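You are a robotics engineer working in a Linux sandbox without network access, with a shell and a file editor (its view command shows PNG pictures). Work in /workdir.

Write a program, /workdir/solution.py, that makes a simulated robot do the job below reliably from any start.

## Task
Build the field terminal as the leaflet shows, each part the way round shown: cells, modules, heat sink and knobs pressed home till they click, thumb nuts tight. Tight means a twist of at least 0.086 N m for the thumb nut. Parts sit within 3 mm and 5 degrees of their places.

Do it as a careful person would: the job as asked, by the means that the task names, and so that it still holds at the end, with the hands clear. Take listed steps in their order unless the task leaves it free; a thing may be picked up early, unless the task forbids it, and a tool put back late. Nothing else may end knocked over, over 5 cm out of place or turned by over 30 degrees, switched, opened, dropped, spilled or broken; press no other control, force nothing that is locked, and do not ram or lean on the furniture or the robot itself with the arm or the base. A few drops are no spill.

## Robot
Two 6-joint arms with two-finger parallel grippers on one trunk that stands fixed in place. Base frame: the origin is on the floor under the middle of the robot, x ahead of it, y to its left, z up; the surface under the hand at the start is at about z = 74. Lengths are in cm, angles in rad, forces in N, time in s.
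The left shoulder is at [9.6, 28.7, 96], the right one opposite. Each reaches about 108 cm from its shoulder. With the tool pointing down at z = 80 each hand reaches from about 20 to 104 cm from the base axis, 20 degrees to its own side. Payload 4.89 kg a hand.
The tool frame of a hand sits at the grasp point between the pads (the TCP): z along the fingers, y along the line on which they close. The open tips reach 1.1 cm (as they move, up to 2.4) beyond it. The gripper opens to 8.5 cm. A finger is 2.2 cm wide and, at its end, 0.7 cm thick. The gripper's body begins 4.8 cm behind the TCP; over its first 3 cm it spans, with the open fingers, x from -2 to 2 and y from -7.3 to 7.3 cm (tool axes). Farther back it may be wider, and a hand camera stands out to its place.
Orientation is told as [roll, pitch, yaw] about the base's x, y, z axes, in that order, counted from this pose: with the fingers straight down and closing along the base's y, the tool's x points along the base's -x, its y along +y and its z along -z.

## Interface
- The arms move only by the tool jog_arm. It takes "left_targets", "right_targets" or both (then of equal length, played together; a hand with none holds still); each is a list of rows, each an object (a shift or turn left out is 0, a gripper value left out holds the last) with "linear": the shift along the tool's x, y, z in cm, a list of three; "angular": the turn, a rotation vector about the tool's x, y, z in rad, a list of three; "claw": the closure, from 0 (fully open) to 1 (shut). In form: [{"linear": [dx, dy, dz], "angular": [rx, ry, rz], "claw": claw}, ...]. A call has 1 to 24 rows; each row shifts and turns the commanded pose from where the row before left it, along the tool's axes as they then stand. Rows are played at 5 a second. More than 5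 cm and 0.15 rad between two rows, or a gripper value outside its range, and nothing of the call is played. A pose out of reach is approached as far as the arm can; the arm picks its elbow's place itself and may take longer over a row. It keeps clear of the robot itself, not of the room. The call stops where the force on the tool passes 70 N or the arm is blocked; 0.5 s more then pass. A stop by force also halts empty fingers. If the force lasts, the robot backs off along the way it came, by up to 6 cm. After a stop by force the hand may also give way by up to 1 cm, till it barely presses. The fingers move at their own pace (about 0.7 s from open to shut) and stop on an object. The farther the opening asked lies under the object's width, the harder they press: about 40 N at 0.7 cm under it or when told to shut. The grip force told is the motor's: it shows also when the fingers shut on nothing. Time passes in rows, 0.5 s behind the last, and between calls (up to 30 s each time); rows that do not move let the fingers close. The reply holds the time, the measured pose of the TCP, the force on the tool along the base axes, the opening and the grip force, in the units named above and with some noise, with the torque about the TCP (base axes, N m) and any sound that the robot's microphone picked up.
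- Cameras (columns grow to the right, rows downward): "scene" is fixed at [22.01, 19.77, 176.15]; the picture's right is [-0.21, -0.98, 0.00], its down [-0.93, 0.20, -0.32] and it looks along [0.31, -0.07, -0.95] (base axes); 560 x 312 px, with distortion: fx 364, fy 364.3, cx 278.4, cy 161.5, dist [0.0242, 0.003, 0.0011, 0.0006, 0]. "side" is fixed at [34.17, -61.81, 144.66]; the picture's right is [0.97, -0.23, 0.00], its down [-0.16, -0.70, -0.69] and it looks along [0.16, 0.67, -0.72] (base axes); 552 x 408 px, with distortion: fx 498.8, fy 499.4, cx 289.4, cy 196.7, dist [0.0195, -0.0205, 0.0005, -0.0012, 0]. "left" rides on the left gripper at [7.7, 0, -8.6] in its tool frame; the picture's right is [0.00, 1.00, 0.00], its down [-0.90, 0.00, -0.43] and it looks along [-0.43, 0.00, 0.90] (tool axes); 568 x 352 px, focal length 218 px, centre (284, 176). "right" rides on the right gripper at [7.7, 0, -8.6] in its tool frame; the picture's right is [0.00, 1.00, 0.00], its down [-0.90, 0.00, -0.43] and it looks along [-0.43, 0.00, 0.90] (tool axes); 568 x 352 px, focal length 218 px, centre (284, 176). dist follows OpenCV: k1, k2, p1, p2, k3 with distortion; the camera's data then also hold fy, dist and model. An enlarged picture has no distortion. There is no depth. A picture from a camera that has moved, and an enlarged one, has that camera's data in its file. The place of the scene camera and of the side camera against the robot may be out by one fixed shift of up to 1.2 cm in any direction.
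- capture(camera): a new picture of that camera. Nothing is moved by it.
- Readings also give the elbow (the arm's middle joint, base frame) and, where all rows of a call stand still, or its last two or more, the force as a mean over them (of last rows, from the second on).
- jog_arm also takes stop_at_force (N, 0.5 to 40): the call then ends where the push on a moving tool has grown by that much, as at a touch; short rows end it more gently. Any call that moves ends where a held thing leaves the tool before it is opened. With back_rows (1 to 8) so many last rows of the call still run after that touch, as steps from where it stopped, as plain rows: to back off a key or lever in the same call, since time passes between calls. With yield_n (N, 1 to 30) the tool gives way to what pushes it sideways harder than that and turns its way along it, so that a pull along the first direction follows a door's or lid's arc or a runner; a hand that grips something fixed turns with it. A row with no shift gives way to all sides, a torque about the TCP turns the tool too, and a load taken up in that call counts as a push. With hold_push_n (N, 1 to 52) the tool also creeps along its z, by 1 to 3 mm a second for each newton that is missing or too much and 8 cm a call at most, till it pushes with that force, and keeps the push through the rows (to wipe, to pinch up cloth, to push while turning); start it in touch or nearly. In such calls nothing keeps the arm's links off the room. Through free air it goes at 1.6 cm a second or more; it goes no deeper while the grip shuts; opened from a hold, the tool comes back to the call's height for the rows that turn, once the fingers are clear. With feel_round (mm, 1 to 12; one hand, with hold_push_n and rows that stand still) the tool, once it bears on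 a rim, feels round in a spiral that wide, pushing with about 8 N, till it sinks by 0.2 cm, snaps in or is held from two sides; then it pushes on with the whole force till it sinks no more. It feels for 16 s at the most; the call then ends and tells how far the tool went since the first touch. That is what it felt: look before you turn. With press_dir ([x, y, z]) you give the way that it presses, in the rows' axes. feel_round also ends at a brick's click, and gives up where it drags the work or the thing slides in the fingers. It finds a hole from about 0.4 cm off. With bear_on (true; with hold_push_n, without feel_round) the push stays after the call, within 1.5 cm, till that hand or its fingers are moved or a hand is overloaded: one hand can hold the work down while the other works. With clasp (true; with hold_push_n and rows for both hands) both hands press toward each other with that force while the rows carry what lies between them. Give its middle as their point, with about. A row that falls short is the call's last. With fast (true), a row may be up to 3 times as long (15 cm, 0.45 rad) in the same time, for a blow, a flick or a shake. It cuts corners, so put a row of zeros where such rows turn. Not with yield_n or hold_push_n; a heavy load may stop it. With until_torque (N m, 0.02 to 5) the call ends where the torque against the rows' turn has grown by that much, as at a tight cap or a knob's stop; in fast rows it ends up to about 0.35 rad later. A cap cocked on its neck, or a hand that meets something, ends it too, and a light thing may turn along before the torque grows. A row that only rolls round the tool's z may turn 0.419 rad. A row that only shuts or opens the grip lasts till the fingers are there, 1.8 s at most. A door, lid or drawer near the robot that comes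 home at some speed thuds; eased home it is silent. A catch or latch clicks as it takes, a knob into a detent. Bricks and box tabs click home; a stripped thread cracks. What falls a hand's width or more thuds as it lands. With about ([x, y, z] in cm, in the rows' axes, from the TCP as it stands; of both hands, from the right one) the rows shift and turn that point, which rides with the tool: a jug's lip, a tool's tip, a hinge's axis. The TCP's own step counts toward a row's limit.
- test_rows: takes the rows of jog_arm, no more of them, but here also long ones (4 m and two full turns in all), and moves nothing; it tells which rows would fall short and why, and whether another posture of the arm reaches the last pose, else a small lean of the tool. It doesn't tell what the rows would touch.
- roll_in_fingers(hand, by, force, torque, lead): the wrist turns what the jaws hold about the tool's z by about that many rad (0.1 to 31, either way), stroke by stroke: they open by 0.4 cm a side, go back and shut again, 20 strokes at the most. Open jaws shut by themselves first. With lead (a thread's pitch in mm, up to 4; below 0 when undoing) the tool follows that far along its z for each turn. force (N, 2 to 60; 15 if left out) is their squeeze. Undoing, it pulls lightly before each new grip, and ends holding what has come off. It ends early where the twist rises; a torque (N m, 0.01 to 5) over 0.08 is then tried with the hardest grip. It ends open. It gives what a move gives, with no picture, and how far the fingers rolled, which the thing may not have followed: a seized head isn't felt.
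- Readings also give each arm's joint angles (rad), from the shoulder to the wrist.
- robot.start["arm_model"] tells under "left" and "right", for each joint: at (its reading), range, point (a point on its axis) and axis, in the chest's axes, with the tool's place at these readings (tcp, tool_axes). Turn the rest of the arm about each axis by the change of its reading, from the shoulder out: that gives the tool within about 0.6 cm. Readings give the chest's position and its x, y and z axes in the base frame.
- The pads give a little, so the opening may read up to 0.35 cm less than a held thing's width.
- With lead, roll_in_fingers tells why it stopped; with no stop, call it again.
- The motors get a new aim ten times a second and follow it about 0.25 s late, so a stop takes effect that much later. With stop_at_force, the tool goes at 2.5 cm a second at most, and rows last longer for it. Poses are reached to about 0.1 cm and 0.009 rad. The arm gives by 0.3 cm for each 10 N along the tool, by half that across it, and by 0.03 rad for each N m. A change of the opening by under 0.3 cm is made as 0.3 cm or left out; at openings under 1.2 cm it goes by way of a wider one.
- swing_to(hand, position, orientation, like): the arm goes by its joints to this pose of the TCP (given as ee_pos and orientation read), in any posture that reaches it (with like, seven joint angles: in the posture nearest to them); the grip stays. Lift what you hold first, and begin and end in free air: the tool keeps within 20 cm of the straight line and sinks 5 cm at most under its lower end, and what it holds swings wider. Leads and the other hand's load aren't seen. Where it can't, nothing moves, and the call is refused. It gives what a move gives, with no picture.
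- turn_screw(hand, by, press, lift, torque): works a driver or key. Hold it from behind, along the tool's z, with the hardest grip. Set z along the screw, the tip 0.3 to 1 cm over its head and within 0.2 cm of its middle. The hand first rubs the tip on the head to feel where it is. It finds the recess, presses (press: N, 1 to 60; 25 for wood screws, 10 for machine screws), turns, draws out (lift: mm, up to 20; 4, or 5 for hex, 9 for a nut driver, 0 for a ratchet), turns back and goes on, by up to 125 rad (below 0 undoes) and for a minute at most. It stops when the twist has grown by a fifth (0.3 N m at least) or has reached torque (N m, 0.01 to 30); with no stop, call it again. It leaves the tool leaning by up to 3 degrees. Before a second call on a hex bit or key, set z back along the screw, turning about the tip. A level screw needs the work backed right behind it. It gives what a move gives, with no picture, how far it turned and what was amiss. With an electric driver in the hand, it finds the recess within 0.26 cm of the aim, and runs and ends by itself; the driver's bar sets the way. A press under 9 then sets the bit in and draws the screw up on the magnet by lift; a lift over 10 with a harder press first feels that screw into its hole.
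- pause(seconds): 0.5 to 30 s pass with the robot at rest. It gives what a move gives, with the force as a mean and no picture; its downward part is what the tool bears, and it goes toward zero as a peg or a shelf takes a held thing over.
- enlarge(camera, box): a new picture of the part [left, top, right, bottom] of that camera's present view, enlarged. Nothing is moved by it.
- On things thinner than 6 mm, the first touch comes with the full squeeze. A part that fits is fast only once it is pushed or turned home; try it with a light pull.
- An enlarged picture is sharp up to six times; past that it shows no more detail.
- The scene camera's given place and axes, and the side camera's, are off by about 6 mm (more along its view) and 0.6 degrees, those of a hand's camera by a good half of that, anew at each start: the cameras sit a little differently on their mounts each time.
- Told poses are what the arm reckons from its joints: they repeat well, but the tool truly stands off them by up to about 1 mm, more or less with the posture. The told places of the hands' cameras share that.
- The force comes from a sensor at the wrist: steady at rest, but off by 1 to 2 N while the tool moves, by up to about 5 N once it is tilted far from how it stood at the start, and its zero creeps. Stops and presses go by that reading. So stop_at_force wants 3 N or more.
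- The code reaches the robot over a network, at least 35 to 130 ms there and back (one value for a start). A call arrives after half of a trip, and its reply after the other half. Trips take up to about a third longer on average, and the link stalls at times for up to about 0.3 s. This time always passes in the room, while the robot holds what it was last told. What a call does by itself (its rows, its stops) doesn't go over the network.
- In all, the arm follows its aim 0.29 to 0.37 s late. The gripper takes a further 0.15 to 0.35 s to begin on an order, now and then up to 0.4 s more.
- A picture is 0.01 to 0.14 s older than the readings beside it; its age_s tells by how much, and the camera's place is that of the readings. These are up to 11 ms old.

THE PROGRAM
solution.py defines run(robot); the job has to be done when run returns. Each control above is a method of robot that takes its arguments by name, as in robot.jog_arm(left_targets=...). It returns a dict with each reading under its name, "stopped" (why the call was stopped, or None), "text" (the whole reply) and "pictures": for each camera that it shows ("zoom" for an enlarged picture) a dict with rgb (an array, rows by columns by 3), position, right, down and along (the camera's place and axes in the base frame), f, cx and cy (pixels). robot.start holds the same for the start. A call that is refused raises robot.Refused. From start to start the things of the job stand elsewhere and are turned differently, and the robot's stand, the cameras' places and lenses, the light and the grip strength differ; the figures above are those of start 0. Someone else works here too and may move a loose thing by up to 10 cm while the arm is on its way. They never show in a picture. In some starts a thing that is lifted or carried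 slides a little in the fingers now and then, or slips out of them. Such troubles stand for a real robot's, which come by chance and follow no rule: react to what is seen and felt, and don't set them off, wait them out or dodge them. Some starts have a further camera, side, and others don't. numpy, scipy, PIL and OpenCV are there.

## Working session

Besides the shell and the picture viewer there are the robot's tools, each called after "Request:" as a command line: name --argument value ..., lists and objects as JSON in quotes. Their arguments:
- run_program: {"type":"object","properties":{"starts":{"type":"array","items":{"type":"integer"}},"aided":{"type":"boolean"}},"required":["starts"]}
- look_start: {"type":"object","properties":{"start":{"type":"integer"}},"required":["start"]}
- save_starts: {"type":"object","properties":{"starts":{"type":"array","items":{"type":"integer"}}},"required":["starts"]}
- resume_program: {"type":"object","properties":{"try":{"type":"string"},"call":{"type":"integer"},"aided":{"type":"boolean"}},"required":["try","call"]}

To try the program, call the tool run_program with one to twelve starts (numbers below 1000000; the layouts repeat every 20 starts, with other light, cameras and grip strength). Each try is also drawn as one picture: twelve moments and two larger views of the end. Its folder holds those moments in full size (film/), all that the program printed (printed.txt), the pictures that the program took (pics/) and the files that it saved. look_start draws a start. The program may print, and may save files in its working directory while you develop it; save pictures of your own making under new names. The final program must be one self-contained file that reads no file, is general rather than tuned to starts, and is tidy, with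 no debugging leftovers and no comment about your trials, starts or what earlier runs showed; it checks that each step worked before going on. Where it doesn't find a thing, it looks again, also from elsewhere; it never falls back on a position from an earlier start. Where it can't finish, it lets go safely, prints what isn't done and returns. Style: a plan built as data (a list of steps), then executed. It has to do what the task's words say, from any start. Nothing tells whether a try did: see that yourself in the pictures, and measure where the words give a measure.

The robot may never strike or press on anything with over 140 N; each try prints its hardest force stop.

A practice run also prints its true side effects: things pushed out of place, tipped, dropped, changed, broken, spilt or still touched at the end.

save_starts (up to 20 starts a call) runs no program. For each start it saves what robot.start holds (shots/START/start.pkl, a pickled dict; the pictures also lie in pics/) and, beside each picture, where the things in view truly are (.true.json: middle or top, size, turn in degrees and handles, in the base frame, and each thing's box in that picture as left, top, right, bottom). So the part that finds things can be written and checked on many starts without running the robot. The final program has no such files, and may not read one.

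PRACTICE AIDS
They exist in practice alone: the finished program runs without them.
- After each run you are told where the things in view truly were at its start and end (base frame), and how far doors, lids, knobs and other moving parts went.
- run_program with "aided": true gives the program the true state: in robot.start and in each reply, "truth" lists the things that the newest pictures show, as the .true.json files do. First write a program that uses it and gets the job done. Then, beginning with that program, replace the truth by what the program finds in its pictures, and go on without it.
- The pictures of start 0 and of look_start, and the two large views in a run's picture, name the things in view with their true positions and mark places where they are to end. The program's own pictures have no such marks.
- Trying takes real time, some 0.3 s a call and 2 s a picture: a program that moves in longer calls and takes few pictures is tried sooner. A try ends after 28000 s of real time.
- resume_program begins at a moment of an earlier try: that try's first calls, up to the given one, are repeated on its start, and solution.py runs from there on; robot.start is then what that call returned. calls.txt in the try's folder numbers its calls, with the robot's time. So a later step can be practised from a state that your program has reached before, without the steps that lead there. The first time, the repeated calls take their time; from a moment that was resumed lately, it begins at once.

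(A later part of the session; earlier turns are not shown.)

```bash
cd /workdir; f(){ grep -v -E "case \[|align|nearby|at grasp|shut|  load|touch \[|push|close look|  pin|HEARD snap" $1 | cut -c1-170; }; f runs/016_start15/notes.txt
```

```text
[69 84s] calibrated left [ 0.17  0.21  0.05  0.01 -0.    0.   69.43 -3.05 -1.7 ] 0.87
[82 110s] calibrated right [-0.28  0.03 -0.07 -0.   -0.   -0.   69.58 -3.14 -1.7 ] 0.9
[82 110s] radio module [(0.85, 73.2, -39.6), (0.66, 65.2, 29.8)]
[82 110s] processor module [(0.93, 79.1, -30.9), (0.66, 69.8, -51.6)]
[82 110s] cell [(0.96, 64.8, -19.9), (0.94, 82.7, 0.5)]
[82 110s] speaker [(0.9, 86.4, -29.9), (0.69, 62.8, -53.1)]
[82 110s] heat sink [(0.83, 89.1, -35.1), (0.63, 104.1, -5.7)]
[82 110s] display [(0.95, 78.5, -19.3), (0.6, 52.1, 62.6)]
[82 110s] keyboard [(0.88, 52.5, -2.5), (0.54, 86.7, 18.9)]
[82 110s] face plate [(0.88, 66.3, 15.1), (0.46, 73.1, 16.4)]
[82 110s] knob [(0.9, 75.8, 26.6), (0.87, 82.5, 26.5), (0.56, 29.7, -2.8)]
[82 110s] thumb nut [(0.98, 79.4, 11.4), (0.97, 53.8, 14.4), (0.95, 89.6, 19.1), (0.95, 66.3, 28.3)]
[82 110s] ===== radio module
[82 110s]   grasp ('right', 3.14, 0, -0.25, 1.5)
[96 156s]   put down [ 66.16 -39.53  74.01] 0.0 -0.25
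[98 161s]   grasp ('right', 4.71, 0, 0, 4.8)
[125 212s]   seated [-0.    0.   -0.03  0.02  0.   -0.01] 0.99
[125 212s] ===== processor module
[125 212s]   grasp ('right', 3.14, 0, 0, 2.5)
[151 258s]   seated [-0.02 -0.   -0.03  0.    0.   -0.  ] 0.92
[151 258s] ===== front cell
[151 258s]   grasp ('right', 0.0, 0, 0, 6.7)
[163 282s] DROPPED [66.67 -3.37 85.37] -0.7
[163 282s] TROUBLE dropped on purpose
[163 282s] ===== front cell
[169 292s]    stray 0.83 [66.64 -4.23 75.55] 0.83 [66.89 -4.61 75.38] 0.31
[169 292s]    stray 0.83 [66.72 -4.28 75.4 ] 0.83 [66.9  -4.61 75.38] 0.31
[169 292s]    stray 0.83 [66.71 -4.31 75.3 ] 0.83 [66.89 -4.61 75.38] 0.31
[169 292s]    stray 0.83 [66.66 -4.23 75.4 ] 0.83 [66.89 -4.61 75.38] 0.31
[169 292s]    stray 0.72 [66.52 -4.33 75.2 ] 0.82 [66.91 -4.6  75.38] 0.31
[169 292s]    stray 0.45 [64.96 -3.93 73.1 ] 0.64 [64.71 -4.07 72.71] 0.24
[169 292s]    stray 0.35 [66.18 -2.99 75.25] 0.64 [66.48 -3.59 75.12] 0.32
[169 292s]    stray 0.35 [66.25 -2.98 75.1 ] 0.65 [66.52 -3.63 75.1 ] 0.34
[175 305s]    closer 0.78 [66.88 -4.61 75.37] 0.32 -1.23
[175 305s]    closer 0.78 [66.88 -4.61 75.38] 0.32 -1.23
[175 305s]    closer 0.78 [66.88 -4.6  75.37] 0.32 -1.23
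[175 305s]    closer 0.78 [66.87 -4.61 75.38] 0.32 -1.23
[175 305s]    closer 0.78 [66.88 -4.6  75.38] 0.32 -1.23
[175 305s]   grasp ('right', 3.14, 0, 0.25, 0.6)
[185 334s]   put down [ 57.06 -15.56  73.96] 0.0 0.3
[187 338s]   grasp ('right', 0.0, 0, 0, 4.9)
[214 386s]   seated [-0.    0.03 -0.02 -0.    0.   -0.01] 0.92
[214 386s] ===== back cell
[214 386s]   grasp ('right', 1.57, 0, 0, 2.3)
[227 416s]   put down [ 57.03 -15.51  74.  ] 0.0 0.0
[229 420s]   grasp ('right', 0.0, 0, 0, 4.3)
[241 442s] DROPPED [67.11 -5.82 84.61] 0.4
[241 442s] TROUBLE dropped on purpose
[241 442s] ===== back cell
[247 451s]    stray 0.82 [64.86 -3.56 75.95] 0.74 [64.97 -4.02 75.48] 0.27
[247 451s]    stray 0.82 [64.85 -3.49 76.1 ] 0.73 [64.97 -4.01 75.49] 0.27
[247 451s]    stray 0.81 [64.83 -3.53 76.3 ] 0.68 [64.86 -4.03 75.9 ] 0.37
[247 451s]    stray 0.8 [65.06 -3.6  75.3 ] 0.77 [64.94 -4.02 75.45] 0.27
[247 451s]    stray 0.75 [64.14 -3.58 75.6 ] 0.5 [64.31 -3.93 75.22] 0.37
[247 451s]    stray 0.73 [64.41 -3.18 74.1 ] 0.57 [64.64 -3.48 74.43] 0.13
[247 451s]    stray 0.33 [65.38 -2.27 75.1 ] 0.56 [65.26 -2.53 75.52] 0.04
[247 451s]    stray 0.33 [63.88 -1.02 74.6 ] 0.44 [63.89 -1.42 74.77] 0.41
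[253 464s]    closer 0.71 [64.94 -4.01 75.29] 0.27 -1.86
[253 464s]    closer 0.7 [64.97 -4.   75.34] 0.26 -1.87
[253 464s]    closer 0.69 [64.95 -4.03 75.3 ] 0.28 -1.86
[253 464s]    closer 0.69 [64.95 -4.03 75.31] 0.28 -1.86
[253 464s]    closer 0.7 [64.94 -4.03 75.3 ] 0.28 -1.86
[253 464s]   grasp ('right', 1.57, 0, 0.5, 0.0)
[256 474s]   touched on the way down [0.05 0.18 0.62]
[263 484s]    stray 0.82 [64.85 -3.6  76.  ] 0.74 [65.   -4.   75.41] 0.27
[263 484s]    stray 0.82 [64.98 -3.54 75.65] 0.78 [65.  -4.  75.4] 0.27
[263 484s]    stray 0.82 [65.05 -3.65 75.2 ] 0.78 [64.99 -3.99 75.4 ] 0.26
[263 484s]    stray 0.82 [64.97 -3.63 75.5 ] 0.78 [64.99 -4.   75.39] 0.27
[263 484s]    stray 0.81 [65.05 -3.64 75.  ] 0.78 [64.99 -3.99 75.39] 0.26
[263 484s]    stray 0.73 [64.49 -3.24 74.05] 0.5 [64.48 -3.56 73.92] 0.37
[263 484s]    stray 0.33 [63.89 -1.07 74.7 ] 0.49 [63.65 -0.51 74.99] 0.54
[263 484s]    stray 0.33 [63.83 -1.06 74.75] 0.44 [63.67 -0.64 74.84] 0.39
[269 497s]    closer 0.74 [64.98 -4.02 75.41] 0.28 -1.86
[269 497s]    closer 0.74 [64.98 -4.03 75.4 ] 0.28 -1.86
[269 497s]    closer 0.75 [64.97 -4.01 75.42] 0.27 -1.86
[269 497s]    closer 0.75 [64.97 -4.01 75.43] 0.27 -1.86
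[269 497s]    closer 0.75 [64.98 -4.02 75.43] 0.27 -1.86
[269 497s]   grasp ('right', 3.14, 0, -0.5, -0.1)
[272 509s]   touched on the way down [-0.02  0.04  0.4 ]
[279 520s]    stray 0.82 [65.04 -3.66 75.2 ] 0.79 [64.94 -4.02 75.39] 0.27
[279 520s]    stray 0.82 [64.98 -3.56 75.4 ] 0.79 [64.94 -4.01 75.39] 0.27
[279 520s]    stray 0.82 [64.84 -3.56 76.05] 0.79 [64.96 -4.   75.39] 0.27
[279 520s]    stray 0.81 [65.09 -3.67 75.  ] 0.79 [64.94 -4.01 75.39] 0.27
[279 520s]    stray 0.74 [64.4  -3.11 74.15] 0.55 [64.2  -3.68 75.47] 0.3
[279 520s]    stray 0.34 [65.25 -2.45 75.4 ] 0.61 [65.27 -2.83 75.29] 0.24
[279 520s]    stray 0.33 [63.84 -1.1  74.8 ] 0.49 [63.63 -0.3  75.1 ] 0.68
[279 520s]    stray 0.33 [63.85 -1.12 74.85] 0.51 [63.56 -0.46 75.3 ] 0.63
[285 533s]    closer 0.78 [64.99 -4.03 75.42] 0.27 -1.86
[285 533s]    closer 0.77 [64.99 -4.03 75.42] 0.27 -1.86
[285 533s]    closer 0.77 [65.   -4.03 75.42] 0.27 -1.86
[285 533s]    closer 0.78 [65.   -4.04 75.41] 0.27 -1.86
[285 533s]    closer 0.77 [64.99 -4.03 75.42] 0.27 -1.86
[285 533s]   grasp ('right', 3.14, 0, 0.25, -0.1)
[288 545s]   touched on the way down [0.02 0.31 0.54]
[295 556s]    stray 0.82 [64.9  -3.56 75.7 ] 0.76 [64.97 -4.05 75.33] 0.28
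[295 556s]    stray 0.82 [64.82 -3.48 76.05] 0.75 [64.97 -4.05 75.34] 0.28
[295 556s]    stray 0.82 [64.99 -3.61 75.4 ] 0.78 [64.95 -4.04 75.33] 0.28
[295 556s]    stray 0.82 [64.98 -3.56 75.5 ] 0.76 [64.97 -4.05 75.31] 0.29
[295 556s]    stray 0.74 [64.49 -3.14 73.8 ] 0.53 [64.36 -3.73 75.23] 0.21
[295 556s]    stray 0.34 [65.35 -2.46 75.  ] 0.55 [65.3  -2.91 74.89] 0.31
[295 556s]    stray 0.34 [65.36 -2.41 75.  ] 0.55 [65.33 -2.7  75.07] 0.15
[301 569s]    closer 0.71 [64.94 -4.04 75.29] 0.28 -1.86
[301 569s]    closer 0.72 [64.98 -4.   75.24] 0.27 -1.85
[301 569s]    closer 0.69 [64.97 -4.02 75.25] 0.27 -1.85
[301 569s]    closer 0.71 [64.96 -4.01 75.25] 0.27 -1.85
[301 569s]    closer 0.71 [64.98 -4.01 75.24] 0.27 -1.85
[301 569s]   grasp ('right', 1.57, 0, 0, -0.2)
[304 579s]   touched on the way down [0.13 0.52 1.13]
[311 589s]    stray 0.83 [64.91 -3.55 75.75] 0.78 [64.96 -4.05 75.39] 0.28
[311 589s]    stray 0.83 [64.87 -3.52 75.9 ] 0.77 [64.97 -4.04 75.39] 0.28
[311 589s]    stray 0.83 [64.98 -3.62 75.5 ] 0.79 [64.96 -4.03 75.35] 0.27
[311 589s]    stray 0.82 [65.   -3.61 75.35] 0.8 [64.96 -4.04 75.37] 0.28
[311 589s]    stray 0.82 [64.97 -3.63 75.2 ] 0.79 [64.96 -4.04 75.36] 0.28
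[311 589s]    stray 0.74 [64.53 -3.22 73.9 ] 0.53 [64.64 -3.55 74.45] 0.05
[311 589s]    stray 0.33 [63.62 -0.95 74.7 ] 0.51 [63.49 -1.47 75.19] 0.23
[311 589s]    stray 0.33 [63.83 -1.09 74.8 ] 0.53 [63.56 -0.54 75.22] 0.53
[317 602s]    closer 0.72 [64.96 -4.   75.31] 0.27 -1.85
[317 602s]    closer 0.72 [64.97 -4.   75.31] 0.27 -1.85
[317 602s]    closer 0.72 [64.97 -4.   75.31] 0.28 -1.85
[317 602s]    closer 0.71 [64.97 -4.   75.3 ] 0.27 -1.85
[317 602s]    closer 0.71 [64.96 -3.99 75.31] 0.27 -1.85
[317 602s]   grasp ('right', 4.71, 0, -0.5, -0.0)
[321 616s]   touched on the way down [0.05 0.09 0.59]
[329 631s]    stray 0.82 [64.92 -3.56 75.75] 0.75 [65.   -3.98 75.33] 0.26
[329 631s]    stray 0.82 [65.08 -3.62 75.1 ] 0.78 [64.98 -3.99 75.3 ] 0.27
[329 631s]    stray 0.82 [65.08 -3.64 75.1 ] 0.78 [64.98 -3.99 75.3 ] 0.27
[329 631s]    stray 0.82 [64.78 -3.54 76.2 ] 0.74 [65.   -3.98 75.32] 0.26
[329 631s]    stray 0.82 [64.99 -3.62 75.45] 0.78 [64.98 -3.98 75.31] 0.26
[329 631s]    stray 0.73 [64.47 -3.23 73.9 ] 0.52 [64.49 -3.27 74.27] 0.23
[329 631s]    stray 0.33 [63.89 -1.1  74.75] 0.47 [63.54 -1.19 74.91] 0.1
[329 631s]    stray 0.33 [63.85 -1.13 74.85] 0.48 [63.64 -1.23 74.57] 0.04
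[335 644s]    closer 0.71 [64.92 -4.06 75.41] 0.29 -1.86
[335 644s]    closer 0.7 [64.94 -4.01 75.33] 0.28 -1.85
[335 644s]    closer 0.7 [64.94 -4.05 75.29] 0.29 -1.86
[335 644s]    closer 0.71 [64.94 -4.05 75.29] 0.29 -1.86
[335 644s]    closer 0.7 [64.96 -4.04 75.32] 0.29 -1.86
[335 644s]   grasp ('right', 0.0, 0, 0.5, 0.0)
[338 656s]   touched on the way down [0.06 0.1  0.37]
[345 668s]    stray 0.83 [64.87 -3.49 75.85] 0.8 [64.96 -4.02 75.42] 0.27
[345 668s]    stray 0.83 [64.92 -3.56 75.7 ] 0.8 [64.97 -4.02 75.42] 0.27
[345 668s]    stray 0.83 [64.84 -3.48 76.  ] 0.78 [64.96 -4.02 75.43] 0.27
[345 668s]    stray 0.82 [65.03 -3.69 75.2 ] 0.81 [64.94 -4.03 75.4 ] 0.28
[345 668s]    stray 0.74 [64.42 -3.17 74.  ] 0.55 [64.76 -3.6  74.5 ] 0.09
[345 668s]    stray 0.34 [65.29 -2.38 75.2 ] 0.59 [65.27 -2.89 75.2 ] 0.26
[345 668s]    stray 0.34 [65.29 -2.45 75.2 ] 0.58 [65.3  -2.83 75.12] 0.26
[345 668s]    stray 0.33 [63.8  -1.08 74.9 ] 0.45 [63.67 -0.61 74.85] 0.42
[351 681s]    closer 0.74 [64.94 -4.01 75.34] 0.27 -1.85
[351 681s]    closer 0.74 [64.96 -4.02 75.34] 0.28 -1.85
[351 681s]    closer 0.74 [64.96 -4.02 75.34] 0.28 -1.85
[351 681s]    closer 0.73 [64.96 -4.02 75.34] 0.28 -1.85
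[351 681s]    closer 0.74 [64.95 -4.02 75.34] 0.27 -1.85
[351 681s]   grasp ('right', 0.0, 0, -0.25, -0.2)
[354 694s]   touched on the way down [0.05 0.16 0.63]
[361 706s]    stray 0.82 [64.97 -3.55 75.6 ] 0.77 [64.97 -4.02 75.36] 0.28
[361 706s]    stray 0.82 [65.05 -3.6  75.2 ] 0.76 [64.95 -4.02 75.36] 0.28
[361 706s]    stray 0.82 [65.07 -3.61 75.1 ] 0.76 [64.95 -4.02 75.36] 0.28
[361 706s]    stray 0.81 [64.76 -3.47 76.15] 0.73 [64.97 -4.02 75.38] 0.28
[361 706s]    stray 0.73 [64.52 -3.14 73.8 ] 0.54 [64.76 -3.69 74.64] 0.04
[361 706s]    stray 0.34 [65.23 -2.44 75.4 ] 0.55 [65.3  -2.86 75.28] 0.25
[361 706s]    stray 0.33 [65.34 -2.44 75.1 ] 0.59 [65.26 -3.   75.09] 0.32
[361 706s]    stray 0.33 [63.8  -1.14 74.9 ] 0.47 [63.73 -0.45 74.72] 0.56
[367 719s]    closer 0.73 [64.95 -4.05 75.39] 0.29 -1.86
[367 719s]    closer 0.72 [64.96 -4.04 75.34] 0.29 -1.86
[367 719s]    closer 0.72 [64.94 -4.04 75.34] 0.29 -1.86
[367 719s]    closer 0.72 [64.94 -4.04 75.33] 0.29 -1.86
[367 719s]    closer 0.73 [64.96 -4.04 75.36] 0.29 -1.86
[367 719s]   grasp ('right', 3.14, 0, 0.5, -0.2)
[370 732s]   touched on the way down [0.03 0.16 0.58]
[377 743s]    stray 0.82 [65.06 -3.63 75.1 ] 0.74 [64.95 -4.02 75.31] 0.28
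[377 743s]    stray 0.82 [65.08 -3.63 75.05] 0.74 [64.95 -4.03 75.3 ] 0.28
[377 743s]    stray 0.82 [65.05 -3.68 75.1 ] 0.74 [64.96 -4.03 75.3 ] 0.28
[377 743s]    stray 0.79 [64.7  -3.57 76.05] 0.71 [64.98 -4.04 75.33] 0.28
[377 743s]    stray 0.73 [64.44 -3.17 74.  ] 0.56 [64.73 -3.58 74.5 ] 0.09
[377 743s]    stray 0.33 [65.32 -2.38 75.2 ] 0.56 [65.36 -2.59 75.06] 0.06
[377 743s]    stray 0.33 [65.32 -2.44 75.1 ] 0.56 [65.29 -2.93 74.99] 0.3
[383 756s]    closer 0.73 [64.96 -4.01 75.32] 0.27 -1.85
[383 756s]    closer 0.74 [64.96 -4.01 75.32] 0.27 -1.85
[383 756s]    closer 0.74 [64.96 -4.01 75.32] 0.27 -1.85
[383 756s]    closer 0.74 [64.97 -4.01 75.32] 0.27 -1.85
[383 756s]    closer 0.73 [64.98 -3.99 75.3 ] 0.27 -1.85
[383 756s]   grasp ('right', 3.14, 0, -0.25, -0.2)
[386 767s]   touched on the way down [0.06 0.15 0.49]
[393 778s]    stray 0.82 [65.06 -3.59 75.2 ] 0.79 [64.96 -4.   75.38] 0.27
[393 778s]    stray 0.82 [65.07 -3.6  75.2 ] 0.79 [64.96 -3.99 75.38] 0.27
[393 778s]    stray 0.81 [65.08 -3.65 75.1 ] 0.79 [64.96 -3.99 75.37] 0.27
[393 778s]    stray 0.77 [64.27 -3.51 76.4 ] 0.53 [64.58 -3.59 75.96] 0.09
[393 778s]    stray 0.73 [64.36 -3.12 74.5 ] 0.51 [64.77 -3.42 74.24] 0.13
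[393 778s]    stray 0.33 [65.35 -2.43 75.1 ] 0.6 [65.3  -2.81 75.23] 0.25
[393 778s]    stray 0.33 [65.34 -2.41 74.85] 0.6 [65.24 -3.02 75.17] 0.33
[393 778s]    stray 0.33 [63.83 -1.09 74.8 ] 0.54 [63.69 -0.4  74.87] 0.57
[399 792s]    closer 0.78 [64.94 -4.03 75.37] 0.28 -1.85
[399 792s]    closer 0.76 [64.94 -4.03 75.34] 0.28 -1.85
[399 792s]    closer 0.75 [64.95 -4.03 75.34] 0.28 -1.85
[399 792s]    closer 0.76 [64.95 -4.03 75.35] 0.28 -1.85
[399 792s]   grasp ('right', 0.0, 0, -0.5, -0.1)
[402 805s]   touched on the way down [-0.03  0.14  0.56]
[409 818s]    stray 0.83 [64.92 -3.56 75.75] 0.71 [64.99 -4.01 75.34] 0.28
[409 818s]    stray 0.83 [64.91 -3.52 75.8 ] 0.7 [65.01 -4.   75.38] 0.27
[409 818s]    stray 0.83 [64.94 -3.54 75.65] 0.73 [65.01 -4.   75.39] 0.27
[409 818s]    stray 0.82 [65.05 -3.67 75.2 ] 0.75 [65.   -3.99 75.38] 0.27
[409 818s]    stray 0.72 [64.49 -3.26 74.15] 0.55 [64.56 -3.58 73.89] 0.34
[409 818s]    stray 0.34 [65.26 -2.44 75.2 ] 0.58 [65.33 -2.9  74.92] 0.31
[409 818s]    stray 0.34 [65.32 -2.43 75.2 ] 0.57 [65.32 -2.9  74.9 ] 0.31
[409 818s]    stray 0.33 [63.83 -1.08 74.8 ] 0.5 [63.69 -0.39 74.71] 0.58
[415 831s]    closer 0.74 [65.02 -4.02 75.44] 0.26 -1.85
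[415 831s]    closer 0.73 [65.01 -4.01 75.44] 0.26 -1.85
[415 831s]    closer 0.72 [65.03 -4.02 75.44] 0.26 -1.85
[415 831s]    closer 0.73 [65.01 -4.01 75.44] 0.26 -1.85
[415 831s]    closer 0.74 [65.01 -4.02 75.43] 0.26 -1.85
[415 831s]   grasp ('right', 0.0, 0, 0.25, -0.1)
[425 858s]   put down [ 56.89 -15.36  73.91] 0.0 0.29
[427 863s]   grasp ('right', 3.14, 0, 0, 6.1)
[457 916s]   seated [-0.01  0.03 -0.    0.    0.01  0.  ] 0.92
[457 916s] ===== speaker
[457 916s]   grasp ('right', 6.02, 0, 0, 2.1)
[483 962s]   seated [-0.01  0.05  0.    0.    0.01 -0.  ] 0.88
[483 962s] ===== heat sink
[483 962s]   grasp ('right', 3.14, 0, 0, 0.7)
[496 986s] DROPPED [ 77.72 -10.9   83.67] -0.0
[496 986s] TROUBLE dropped on purpose
[496 986s] ===== heat sink
[502 995s]    stray 0.86 [ 79.59 -14.99  76.12] 0.61 [ 79.85 -14.96  76.01] 3.05
[502 995s]    stray 0.86 [ 79.6  -14.98  76.12] 0.58 [ 79.69 -14.83  76.23] 3.05
[502 995s]    stray 0.85 [ 79.65 -14.89  76.02] 0.61 [ 80.26 -14.97  75.37] 3.03
[502 995s]    stray 0.85 [ 80.36 -14.79  74.82] 0.54 [ 80.45 -15.09  75.09] 2.88
[502 995s]    stray 0.84 [ 79.94 -14.84  74.9 ] 0.74 [ 79.85 -15.    74.91] 0.01
[502 995s]    stray 0.84 [ 79.91 -14.83  74.9 ] 0.73 [ 79.85 -15.    74.92] 0.0
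[502 995s]    stray 0.84 [ 79.71 -14.99  74.8 ] 0.72 [ 79.85 -15.01  74.91] 0.0
[502 995s]    stray 0.84 [ 79.75 -15.06  74.75] 0.53 [ 79.54 -15.15  74.78] 0.43
[508 1013s]    closer 0.79 [ 79.89 -15.    74.85] 0.0 -2.82
[508 1013s]    closer 0.62 [ 79.92 -14.96  75.9 ] 3.08 0.3
[508 1013s]    closer 0.68 [ 79.76 -15.02  75.83] 2.57 -2.81
[508 1013s]    closer 0.68 [ 79.89 -14.99  75.98] 3.13 0.32
[508 1013s]    closer 0.77 [ 79.89 -15.    74.85] 0.01 0.32
[508 1013s]   grasp ('right', 1.57, 0, -0.25, 1.1)
[518 1044s]   put down [ 71.97 -28.96  74.02] 0.0 -0.24
[520 1048s]   grasp ('right', 3.14, 0, 0, 4.6)
[548 1097s]   seated [-0.    0.    0.08  0.   -0.01 -0.  ] 0.91
[548 1097s] ===== display
[548 1097s]   grasp ('right', 0.0, 0, 0, 4.9)
[575 1141s]   seated [ 0.01  0.06  0.02  0.01 -0.    0.  ] 1.0
[575 1141s] ===== keyboard
[576 1143s]   grasp ('right', 3.14, 0, 0, 2.7)
[605 1192s]   seated [-0.02  0.02 -0.02 -0.    0.01  0.  ] 0.97
[605 1192s] ===== face plate
[606 1193s]   grasp ('left', 0.0, 0, 0, 8.2)
[619 1219s] DROPPED [67.72  5.8  83.35] -0.0
[619 1219s] TROUBLE dropped on purpose
[619 1219s] ===== face plate
[625 1228s]    stray 0.86 [66.9   9.55 75.5 ] 0.69 [66.88  9.53 76.03] 0.27
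[625 1228s]    stray 0.76 [66.78  8.8  75.95] 0.69 [66.88  9.53 76.03] 0.27
[625 1228s]    stray 0.57 [66.86 12.64 75.55] 0.27 [67.09 12.89 75.11] 0.28
[625 1228s]    stray 0.51 [69.52  4.32 77.2 ] 0.2 [69.5   4.32 76.71] 0.33
[625 1228s]    stray 0.51 [75.01  8.46 75.75] 0.27 [75.13  8.96 75.94] 0.27
[625 1228s]    stray 0.43 [59.66  9.75 75.7 ] 0.31 [60.06 10.02 76.12] 0.27
[625 1228s]    stray 0.4 [59.36  6.06 78.45] 0.16 [59.41  6.18 78.09] 0.39
[625 1228s]    stray 0.39 [70.88 14.75 74.45] 0.17 [71.04 14.68 73.8 ] 0.33
[631 1246s]    closer 0.71 [66.87  9.56 76.02] 0.27 -1.64
[631 1246s]    closer 0.71 [66.88  9.55 76.  ] 0.27 -1.64
[631 1246s]    closer 0.43 [66.83  8.78 76.26] 0.27 -1.64
[631 1246s]   grasp ('left', 0.0, 0, 0, 2.8)
[655 1296s]   seated [-0.04  0.03 -0.02 -0.   -0.   -0.  ] 0.86
[655 1296s] ===== knob 1
[655 1296s]   grasp ('left', 0.0, 0, 0, 5.3)
[689 1350s]   seated [ 0.04 -0.04 -0.04 -0.01 -0.    0.  ] 0.99
[689 1350s] ===== knob 2
[690 1352s]   grasp ('left', 0.0, 0, 0, 7.0)
[739 1425s]   seated [ 0.02 -0.   -0.03 -0.01  0.    0.  ] 0.98
[739 1425s] ===== thumb nut 1
[740 1426s]   grasp ('left', 5.5, 0, 0, 5.0)
[763 1463s] ===== thumb nut 2
[763 1463s]   grasp ('left', 6.02, 0, 0, 10.0)
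[775 1484s]    HEARD thud
[775 1484s] DROPPED [55.94  9.34 84.81] -0.7
[775 1484s] TROUBLE dropped on purpose
[775 1484s] ===== thumb nut 2
[781 1492s]    stray 0.94 [56.2  12.23 75.07] 0.68 [56.24 12.25 75.07] 3.07
[781 1492s]    stray 0.94 [56.2  12.23 75.07] 0.69 [56.24 12.25 75.07] 3.07
[781 1492s]    stray 0.94 [56.19 12.22 74.  ] 0.75 [56.29 12.28 73.82] 0.03
[781 1492s]    stray 0.94 [56.2  12.23 74.  ] 0.75 [56.29 12.27 73.81] 0.03
[781 1492s]    stray 0.89 [56.39 11.58 74.53] 0.62 [56.35 11.65 73.83] 1.19
[781 1492s]    stray 0.89 [56.39 11.58 74.53] 0.62 [56.35 11.65 73.78] 1.14
[781 1492s]    stray 0.89 [56.59 11.71 74.63] 0.59 [56.49 11.74 74.23] 0.95
[781 1492s]    stray 0.88 [56.32 12.89 74.28] 0.6 [56.18 11.79 74.58] 2.16
[787 1512s]    closer 0.83 [56.29 12.23 74.01] 0.08 -0.01
[787 1512s]    closer 0.71 [56.2  12.25 75.22] 3.05 3.13
[787 1512s]    closer 0.72 [56.2  12.25 75.24] 3.03 3.13
[787 1512s]    closer 0.83 [56.28 12.11 73.94] 0.12 0.02
[787 1512s]    closer 0.84 [56.28 12.12 73.96] 0.12 0.02
[787 1512s]   grasp ('left', 6.02, 0, 0, 6.6)
[809 1549s] ===== thumb nut 3
[809 1549s]   grasp ('left', 5.24, 0, 0, 1.3)
[830 1583s] ===== thumb nut 4
[830 1583s]   grasp ('left', 5.76, 0, 0, 4.9)
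[842 1604s] DROPPED [63.37  1.95 83.62] -0.0
[842 1604s] TROUBLE dropped on purpose
[842 1604s] ===== thumb nut 4
[848 1612s]    stray 0.96 [64.02  7.34 74.  ] 0.69 [64.06  7.13 74.05] 0.16
[848 1612s]    stray 0.96 [64.05  7.34 75.07] 0.6 [64.09  7.38 75.02] 2.92
[848 1612s]    stray 0.92 [64.69  7.15 74.68] 0.57 [64.77  6.96 73.96] 1.1
[848 1612s]    stray 0.91 [64.73  7.33 74.68] 0.55 [63.95  7.49 72.57] 1.43
[848 1612s]    stray 0.58 [61.4 -3.7 76.6] 0.0 [61.4 -3.7 76.6] 0.0
[848 1612s]    stray 0.58 [61.38 -3.65 77.77] 0.0 [61.38 -3.65 77.77] 3.14
[848 1612s]    stray 0.57 [61.31 -4.3  77.57] 0.0 [61.31 -4.3  77.57] 3.14
[848 1612s]    stray 0.57 [61.19 -4.34 76.95] 0.89 [61.34 -4.37 76.72] 0.38
[854 1630s]    closer 0.37 [61.73 -4.46 76.55] 0.59 0.17
[854 1630s]    closer 0.0 [61.4 -3.7 76.6] 0.0 0.0
[854 1630s]    closer 0.0 [61.38 -3.65 77.77] 3.14 3.14
[854 1630s]    closer 0.0 [61.31 -4.3  77.57] 3.14 3.14
[854 1630s]    closer 0.73 [61.56 -4.45 76.21] 0.42 0.07
[854 1630s]   grasp ('left', 4.71, 0, -0.25, -0.4)
[857 1642s]   touched on the way down [-0.27  0.46  1.54]
[864 1654s]    stray 0.58 [61.45 -3.47 76.7 ] 0.0 [61.45 -3.47 76.7 ] 0.0
[864 1654s]    stray 0.58 [61.45 -3.55 77.67] 0.0 [61.45 -3.55 77.67] 3.14
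[864 1654s]    stray 0.57 [61.8  -1.13 76.9 ] 0.89 [62.06 -1.27 76.94] 0.34
[864 1654s]    stray 0.57 [61.37 -4.17 77.62] 0.0 [61.37 -4.17 77.62] 3.14
[864 1654s]    stray 0.57 [61.42 -3.99 76.5 ] 0.0 [61.42 -3.99 76.5 ] 0.0
[864 1654s]    stray 0.57 [61.58 -2.68 77.67] 0.0 [61.58 -2.68 77.67] 3.14
[864 1654s]    stray 0.56 [61.61 -2.36 76.6 ] 0.0 [61.61 -2.36 76.6 ] 0.0
[864 1654s]    stray 0.56 [63.67 -3.94 78.07] 0.44 [63.83 -4.5  77.81] 2.86
[870 1671s]    closer 0.98 [62.33 -1.21 76.71] 0.73 -0.01
[870 1671s]    closer 1.0 [61.72 -1.29 76.92] 0.36 0.01
[870 1671s]    closer 0.0 [61.61 -2.36 76.6 ] 0.0 0.0
[870 1671s]    closer 0.48 [61.95 -0.95 78.49] 2.75 3.1
[870 1671s]    closer 0.85 [61.15 -0.26 77.17] 1.17 3.07
[870 1671s]   grasp ('left', 1.31, 0, 0.25, -0.1)
[873 1683s]   touched on the way down [-0.05  0.27  0.88]
[880 1694s]    stray 0.96 [64.04  7.29 75.17] 0.61 [64.04  7.32 75.24] 2.93
[880 1694s]    stray 0.96 [64.04  7.3  75.17] 0.62 [64.04  7.32 75.25] 2.94
[880 1694s]    stray 0.95 [64.04  7.3  74.  ] 0.71 [64.2   7.12 74.01] 0.21
[880 1694s]    stray 0.95 [64.06  7.3  74.  ] 0.7 [64.17  7.11 74.07] 0.2
[880 1694s]    stray 0.91 [64.33  6.71 74.68] 0.63 [64.48  6.68 73.83] 0.96
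[880 1694s]    stray 0.91 [64.39  7.85 74.63] 0.62 [64.33  7.74 74.64] 2.11
[880 1694s]    stray 0.58 [61.43 -3.71 77.62] 0.0 [61.43 -3.71 77.62] 3.14
[880 1694s]    stray 0.57 [61.77 -1.2  76.7 ] 0.0 [61.77 -1.2  76.7 ] 0.0
[886 1712s]    closer 0.76 [64.1   7.16 74.02] 0.16 -0.04
[886 1712s]    closer 0.64 [64.05  7.35 75.2 ] 3.0 3.12
[886 1712s]    closer 0.63 [64.05  7.35 75.18] 3.0 3.12
[886 1712s]    closer 0.78 [64.09  7.21 74.  ] 0.12 0.0
[886 1712s]    closer 0.78 [64.1  7.2 74. ] 0.13 0.0
[886 1712s]   grasp ('left', 4.71, 0, 0, 2.0)
```

```bash
cd /workdir; cat > /tmp/n.sh <<'E'
#!/bin/bash
# compact notes: n.sh RUN [from] [to]
awk -v a=${2:-0} -v b=${3:-99999} '{n=substr($1,2)+0} n>=a&&n<=b' /workdir/runs/$1/notes.txt | grep -v -E "case \[|align|nearby|at grasp|  load|touch \[|push|close look|  pin|HEARD snap| stray |seated.* (0\.[89][0-9]*|1\.0)$|\[\(" | awk '/closer/{if(last==$1)next; last=$1} /=====/{if($0~prev&&prev!=""){next}; prev=$4" "$5" "$6"$"; sub(/ +\$/,"$",prev)} {print}' | sed -E 's/ +/ /g; s/ [0-9]+s\]/]/' | cut -c1-130
E
chmod +x /tmp/n.sh; /tmp/n.sh 016_start2 | grep -v shut | head -150
```

```text
[69] calibrated left [-0.36 -0.01 0.4 -0.01 0. -0. 65.44 7.65 -1.59] 0.9
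[82] calibrated right [ 0.14 -0.02 -0.01 -0. 0. -0. 65.38 7.73 -1.6 ] 0.9
[82] ===== radio module
[82] grasp ('right', 4.71, 0, 0, 1.6)
[95] DROPPED [ 72.8 -10.14 83.27] -0.0
[95] TROUBLE dropped on purpose
[107] closer 0.74 [64.57 -4.8 75.15] 3.02 -1.15
[107] grasp ('right', 1.57, 2, 0.85, 0.4)
[127] closer 0.88 [65.11 -4.99 75.45] 3.1 0.36
[127] grasp ('right', 3.14, 2, -0.85, 0.5)
[146] closer 0.98 [65.29 -4.21 75.42] 3.11 1.93
[146] grasp ('right', 4.71, 2, -0.85, 0.4)
[165] closer 0.61 [65.58 2.48 76.22] 2.67 2.24
[165] grasp ('right', 3.14, 2, -0.5, -0.1)
[168] touched on the way down [0.24 0.04 0.76]
[181] closer 0.98 [65.55 -4.68 75.55] 2.98 -1.21
[181] grasp ('right', 3.14, 2, -0.85, 0.6)
[200] closer 0.86 [65.52 -5.33 75.41] 3.09 0.41
[200] grasp ('right', 3.14, 2, 0.85, 0.5)
[217] closer 0.86 [65.53 -5.35 75.39] 3.07 0.41
[217] grasp ('right', 3.14, 2, 0.85, 0.4)
[234] closer 0.87 [65.52 -5.33 75.45] 3.08 0.41
[234] grasp ('right', 3.14, 2, 0.85, 0.4)
[251] closer 0.82 [65.52 -5.36 75.47] 3.1 0.41
[251] grasp ('right', 4.71, 2, -0.85, 0.4)
[270] closer 0.66 [64.73 2.1 79.32] 2.84 1.55
[270] grasp ('right', 3.14, 2, 0.85, 1.2)
[287] closer 0.61 [61.28 11.99 74.04] 0.51 3.1
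[287] grasp ('left', 4.71, 0, -0.5, -0.4)
[290] touched on the way down [ 2.04 -1.41 4.27]
[303] closer 0.62 [60.7 12.43 75.96] 2.83 -1.56
[303] grasp ('left', 1.57, 2, 0.85, -0.3)
[306] touched on the way down [-0.14 0.23 0.98]
[319] closer 1.0 [64.47 12.17 74.85] 2.83 -0.92
[319] grasp ('left', 1.57, 2, -0.85, -0.6)
[321] touched on the way down [ 0.58 -0.86 3.04]
[334] closer 0.56 [64.47 12.02 75.1 ] 2.9 2.13
[334] grasp ('left', 1.57, 2, 0.5, -0.5)
[336] touched on the way down [0.04 1.3 4.16]
[349] closer 0.73 [60.37 12.73 74.96] 2.8 1.77
[349] grasp ('left', 4.71, 2, 0.85, -0.3)
[352] touched on the way down [-0.07 0.3 0.73]
[365] closer 0.64 [63.85 11.6 75.23] 2.61 -0.85
[365] grasp ('left', 4.71, 2, -0.85, -0.2)
[369] touched on the way down [-0.23 -0.31 0.55]
[383] closer 0.68 [60.55 12.36 74.91] 2.74 1.49
[383] grasp ('left', 0.0, 2, 0.5, -0.5)
[385] touched on the way down [ 0.61 -0.67 2.33]
[398] closer 0.89 [59.09 12.4 75.8 ] 2.79 1.55
[398] grasp ('left', 4.71, 2, 0.5, -0.4)
[400] touched on the way down [ 0.79 -0.29 2.41]
[413] closer 0.69 [58.99 12.41 76.14] 2.85 1.59
[413] grasp ('left', 0.0, 2, 0.85, -0.3)
[415] touched on the way down [0.09 0.48 2.02]
[428] closer 0.59 [60.52 12.33 76.37] 3.02 -1.56
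[428] grasp ('left', 4.71, 2, -0.5, -0.3)
[430] touched on the way down [ 1.02 -0.15 2.28]
[443] closer 0.61 [63.26 12.73 75.61] 2.61 -3.03
[443] grasp ('left', 3.14, 2, -0.85, -0.1)
[446] touched on the way down [-0.85 -0.47 1.85]
[460] closer 0.65 [63.87 12.48 75.58] 3.01 -1.63
[460] grasp ('left', 1.57, 2, -0.5, -0.2)
[479] closer 0.59 [63.77 12. 75.38] 2.55 -1.47
[479] grasp ('left', 1.57, 2, -0.5, -0.1)
[481] touched on the way down [-0.82 0.44 2.37]
[494] closer 1.0 [64.09 11.75 74.92] 3.11 1.65
[494] grasp ('left', 4.71, 2, -0.25, -0.4)
[496] touched on the way down [0.12 0.16 3.4 ]
[497] GAVE UP no radio module could be picked up
[498] ===== processor module
[498] grasp ('left', 0.0, 0, 0, 6.2)
[525] ===== front cell
[525] grasp ('right', 0.0, 0, 0, 14.2)
[534] grasp ('right', 0.0, 0, 0, 14.2)
[537] grasp ('right', 3.14, 0, 0, 8.2)
[565] ===== back cell
[565] grasp ('right', 0.0, 0, 0, 3.2)
[593] ===== speaker
[593] grasp ('right', 0.0, 0, 0, 3.3)
[605] DROPPED [71.06 4.6 83.8 ] 0.0
[605] TROUBLE dropped on purpose
[617] closer 0.67 [71.02 6.41 74.33] 2.83 -3.11
[617] grasp ('left', 0.79, 2, 0.5, -0.4)
[620] touched on the way down [-0.12 1.23 3.28]
[633] closer 0.93 [67.1 11.34 75.39] 3.03 -3.14
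[633] grasp ('left', 0.0, 2, -0.85, -0.1)
[635] touched on the way down [0.87 0.19 3.1 ]
[648] closer 1.0 [67.37 11.65 74.63] 1.76 1.68
[648] grasp ('left', 0.0, 1, -0.25, -0.5)
[650] touched on the way down [0.05 0.5 5.4 ]
[663] closer 0.98 [59.23 12.04 75.47] 1.89 -1.17
[663] grasp ('left', 6.02, 2, 0.5, -0.1)
[666] touched on the way down [0.04 0.49 0.85]
[679] closer 0.74 [62.5 12.35 75.71] 2.77 -3.13
[679] grasp ('left', 1.57, 2, -0.85, -0.5)
[681] touched on the way down [ 0.27 -1.14 4.66]
[694] closer 0.89 [63.23 12.04 75.92] 2.7 -3.05
[694] grasp ('left', 6.02, 2, -0.5, -0.2)
[697] touched on the way down [ 0.68 -0.44 1.75]
[710] closer 1.0 [59.43 11.78 75.97] 3.06 -3.11
[710] grasp ('left', 0.79, 2, 0.85, -0.4)
[712] touched on the way down [0.3 0.09 2.67]
[725] closer 0.8 [63.2 11.76 75.62] 2.52 3.13
[725] grasp ('left', 3.14, -1, 0.5, -0.5)
[727] touched on the way down [1.06 0.69 3.1 ]
[740] closer 0.99 [58.76 11.72 75.52] 1.96 -1.01
[740] grasp ('left', 0.0, 1, -0.85, -0.5)
[742] touched on the way down [ 0.06 -0.13 3.6 ]
[755] closer 0.41 [60.34 10.8 74.34] 1.69 0.97
[755] grasp ('left', 0.0, 1, -0.5, -0.9)
[758] touched on the way down [0.61 1.25 3.66]
[772] closer 0.0 [60.16 11.11 75.31] 2.78 3.14
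[772] grasp ('left', 3.14, -1, 0, -0.6)
[774] touched on the way down [0.18 0.18 4.1 ]
[787] closer 0.93 [61.08 12.27 74.05] 1.81 -1.67
[787] grasp ('left', 0.0, 1, 0.85, -0.8)
[789] touched on the way down [ 0.05 -0.8 3.5 ]
[802] closer 0.74 [62.71 12.02 76.96] 2.93 -3.1
[802] grasp ('left', 5.76, 2, 0.85, -0.3)
[804] touched on the way down [0.1 0.06 3.1 ]
[817] closer 1.0 [59.41 11.45 76.23] 2.8 -3.14
[817] grasp ('left', 4.97, 2, 0.85, -0.6)
[819] touched on the way down [-0.21 -0.7 2.17]
[832] closer 0.83 [60.69 11.84 74.13] 1.67 1.55
[832] grasp ('left', 3.14, -1, 0.85, -0.9)
[834] touched on the way down [0.18 0.69 5.07]
[847] closer 0.67 [61.72 12.46 75.6 ] 2.43 -3.13
[847] grasp ('left', 0.0, 2, 0.85, -0.1)
[850] touched on the way down [ 0.15 -0.05 0.29]
[867] closer 1.0 [59.79 12.59 75.78] 3.06 -3.13
[867] grasp ('left', 2.88, 2, 0.85, 0.0)
[871] touched on the way down [0.16 0.17 0.29]
[885] closer 0.87 [63.43 11.6 75.69] 2.61 3.14
[885] grasp ('left', 2.88, -1, 0.25, -0.6)
[887] touched on the way down [1.02 1.75 4.19]
[900] closer 1.0 [63.21 12.39 75.95] 2.45 3.14
[900] grasp ('left', 5.76, 2, -0.85, -0.1)
[902] touched on the way down [ 1.44 -0.06 1.78]
[915] closer 0.94 [59.02 11.17 75.38] 1.86 2.15
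[915] grasp ('left', 0.0, 1, 0, -0.8)
[917] touched on the way down [-0.51 1.05 3.65]
[930] closer 1.0 [60.95 10.69 75.02] 1.96 1.17
[930] grasp ('left', 6.02, 1, 0.5, -0.6)
[932] touched on the way down [-0.24 1.46 3.71]
[945] closer 1.0 [60.88 11.8 73.39] 1.28 -0.89
[945] grasp ('left', 0.52, 1, -0.5, -0.6)
[947] touched on the way down [3.5 0.97 5.6 ]
[960] closer 1.0 [60.51 12.5 74.34] 2.02 1.79
[960] grasp ('left', 0.52, 1, 0, -0.5)
[962] touched on the way down [2.05 2.11 4.99]
```

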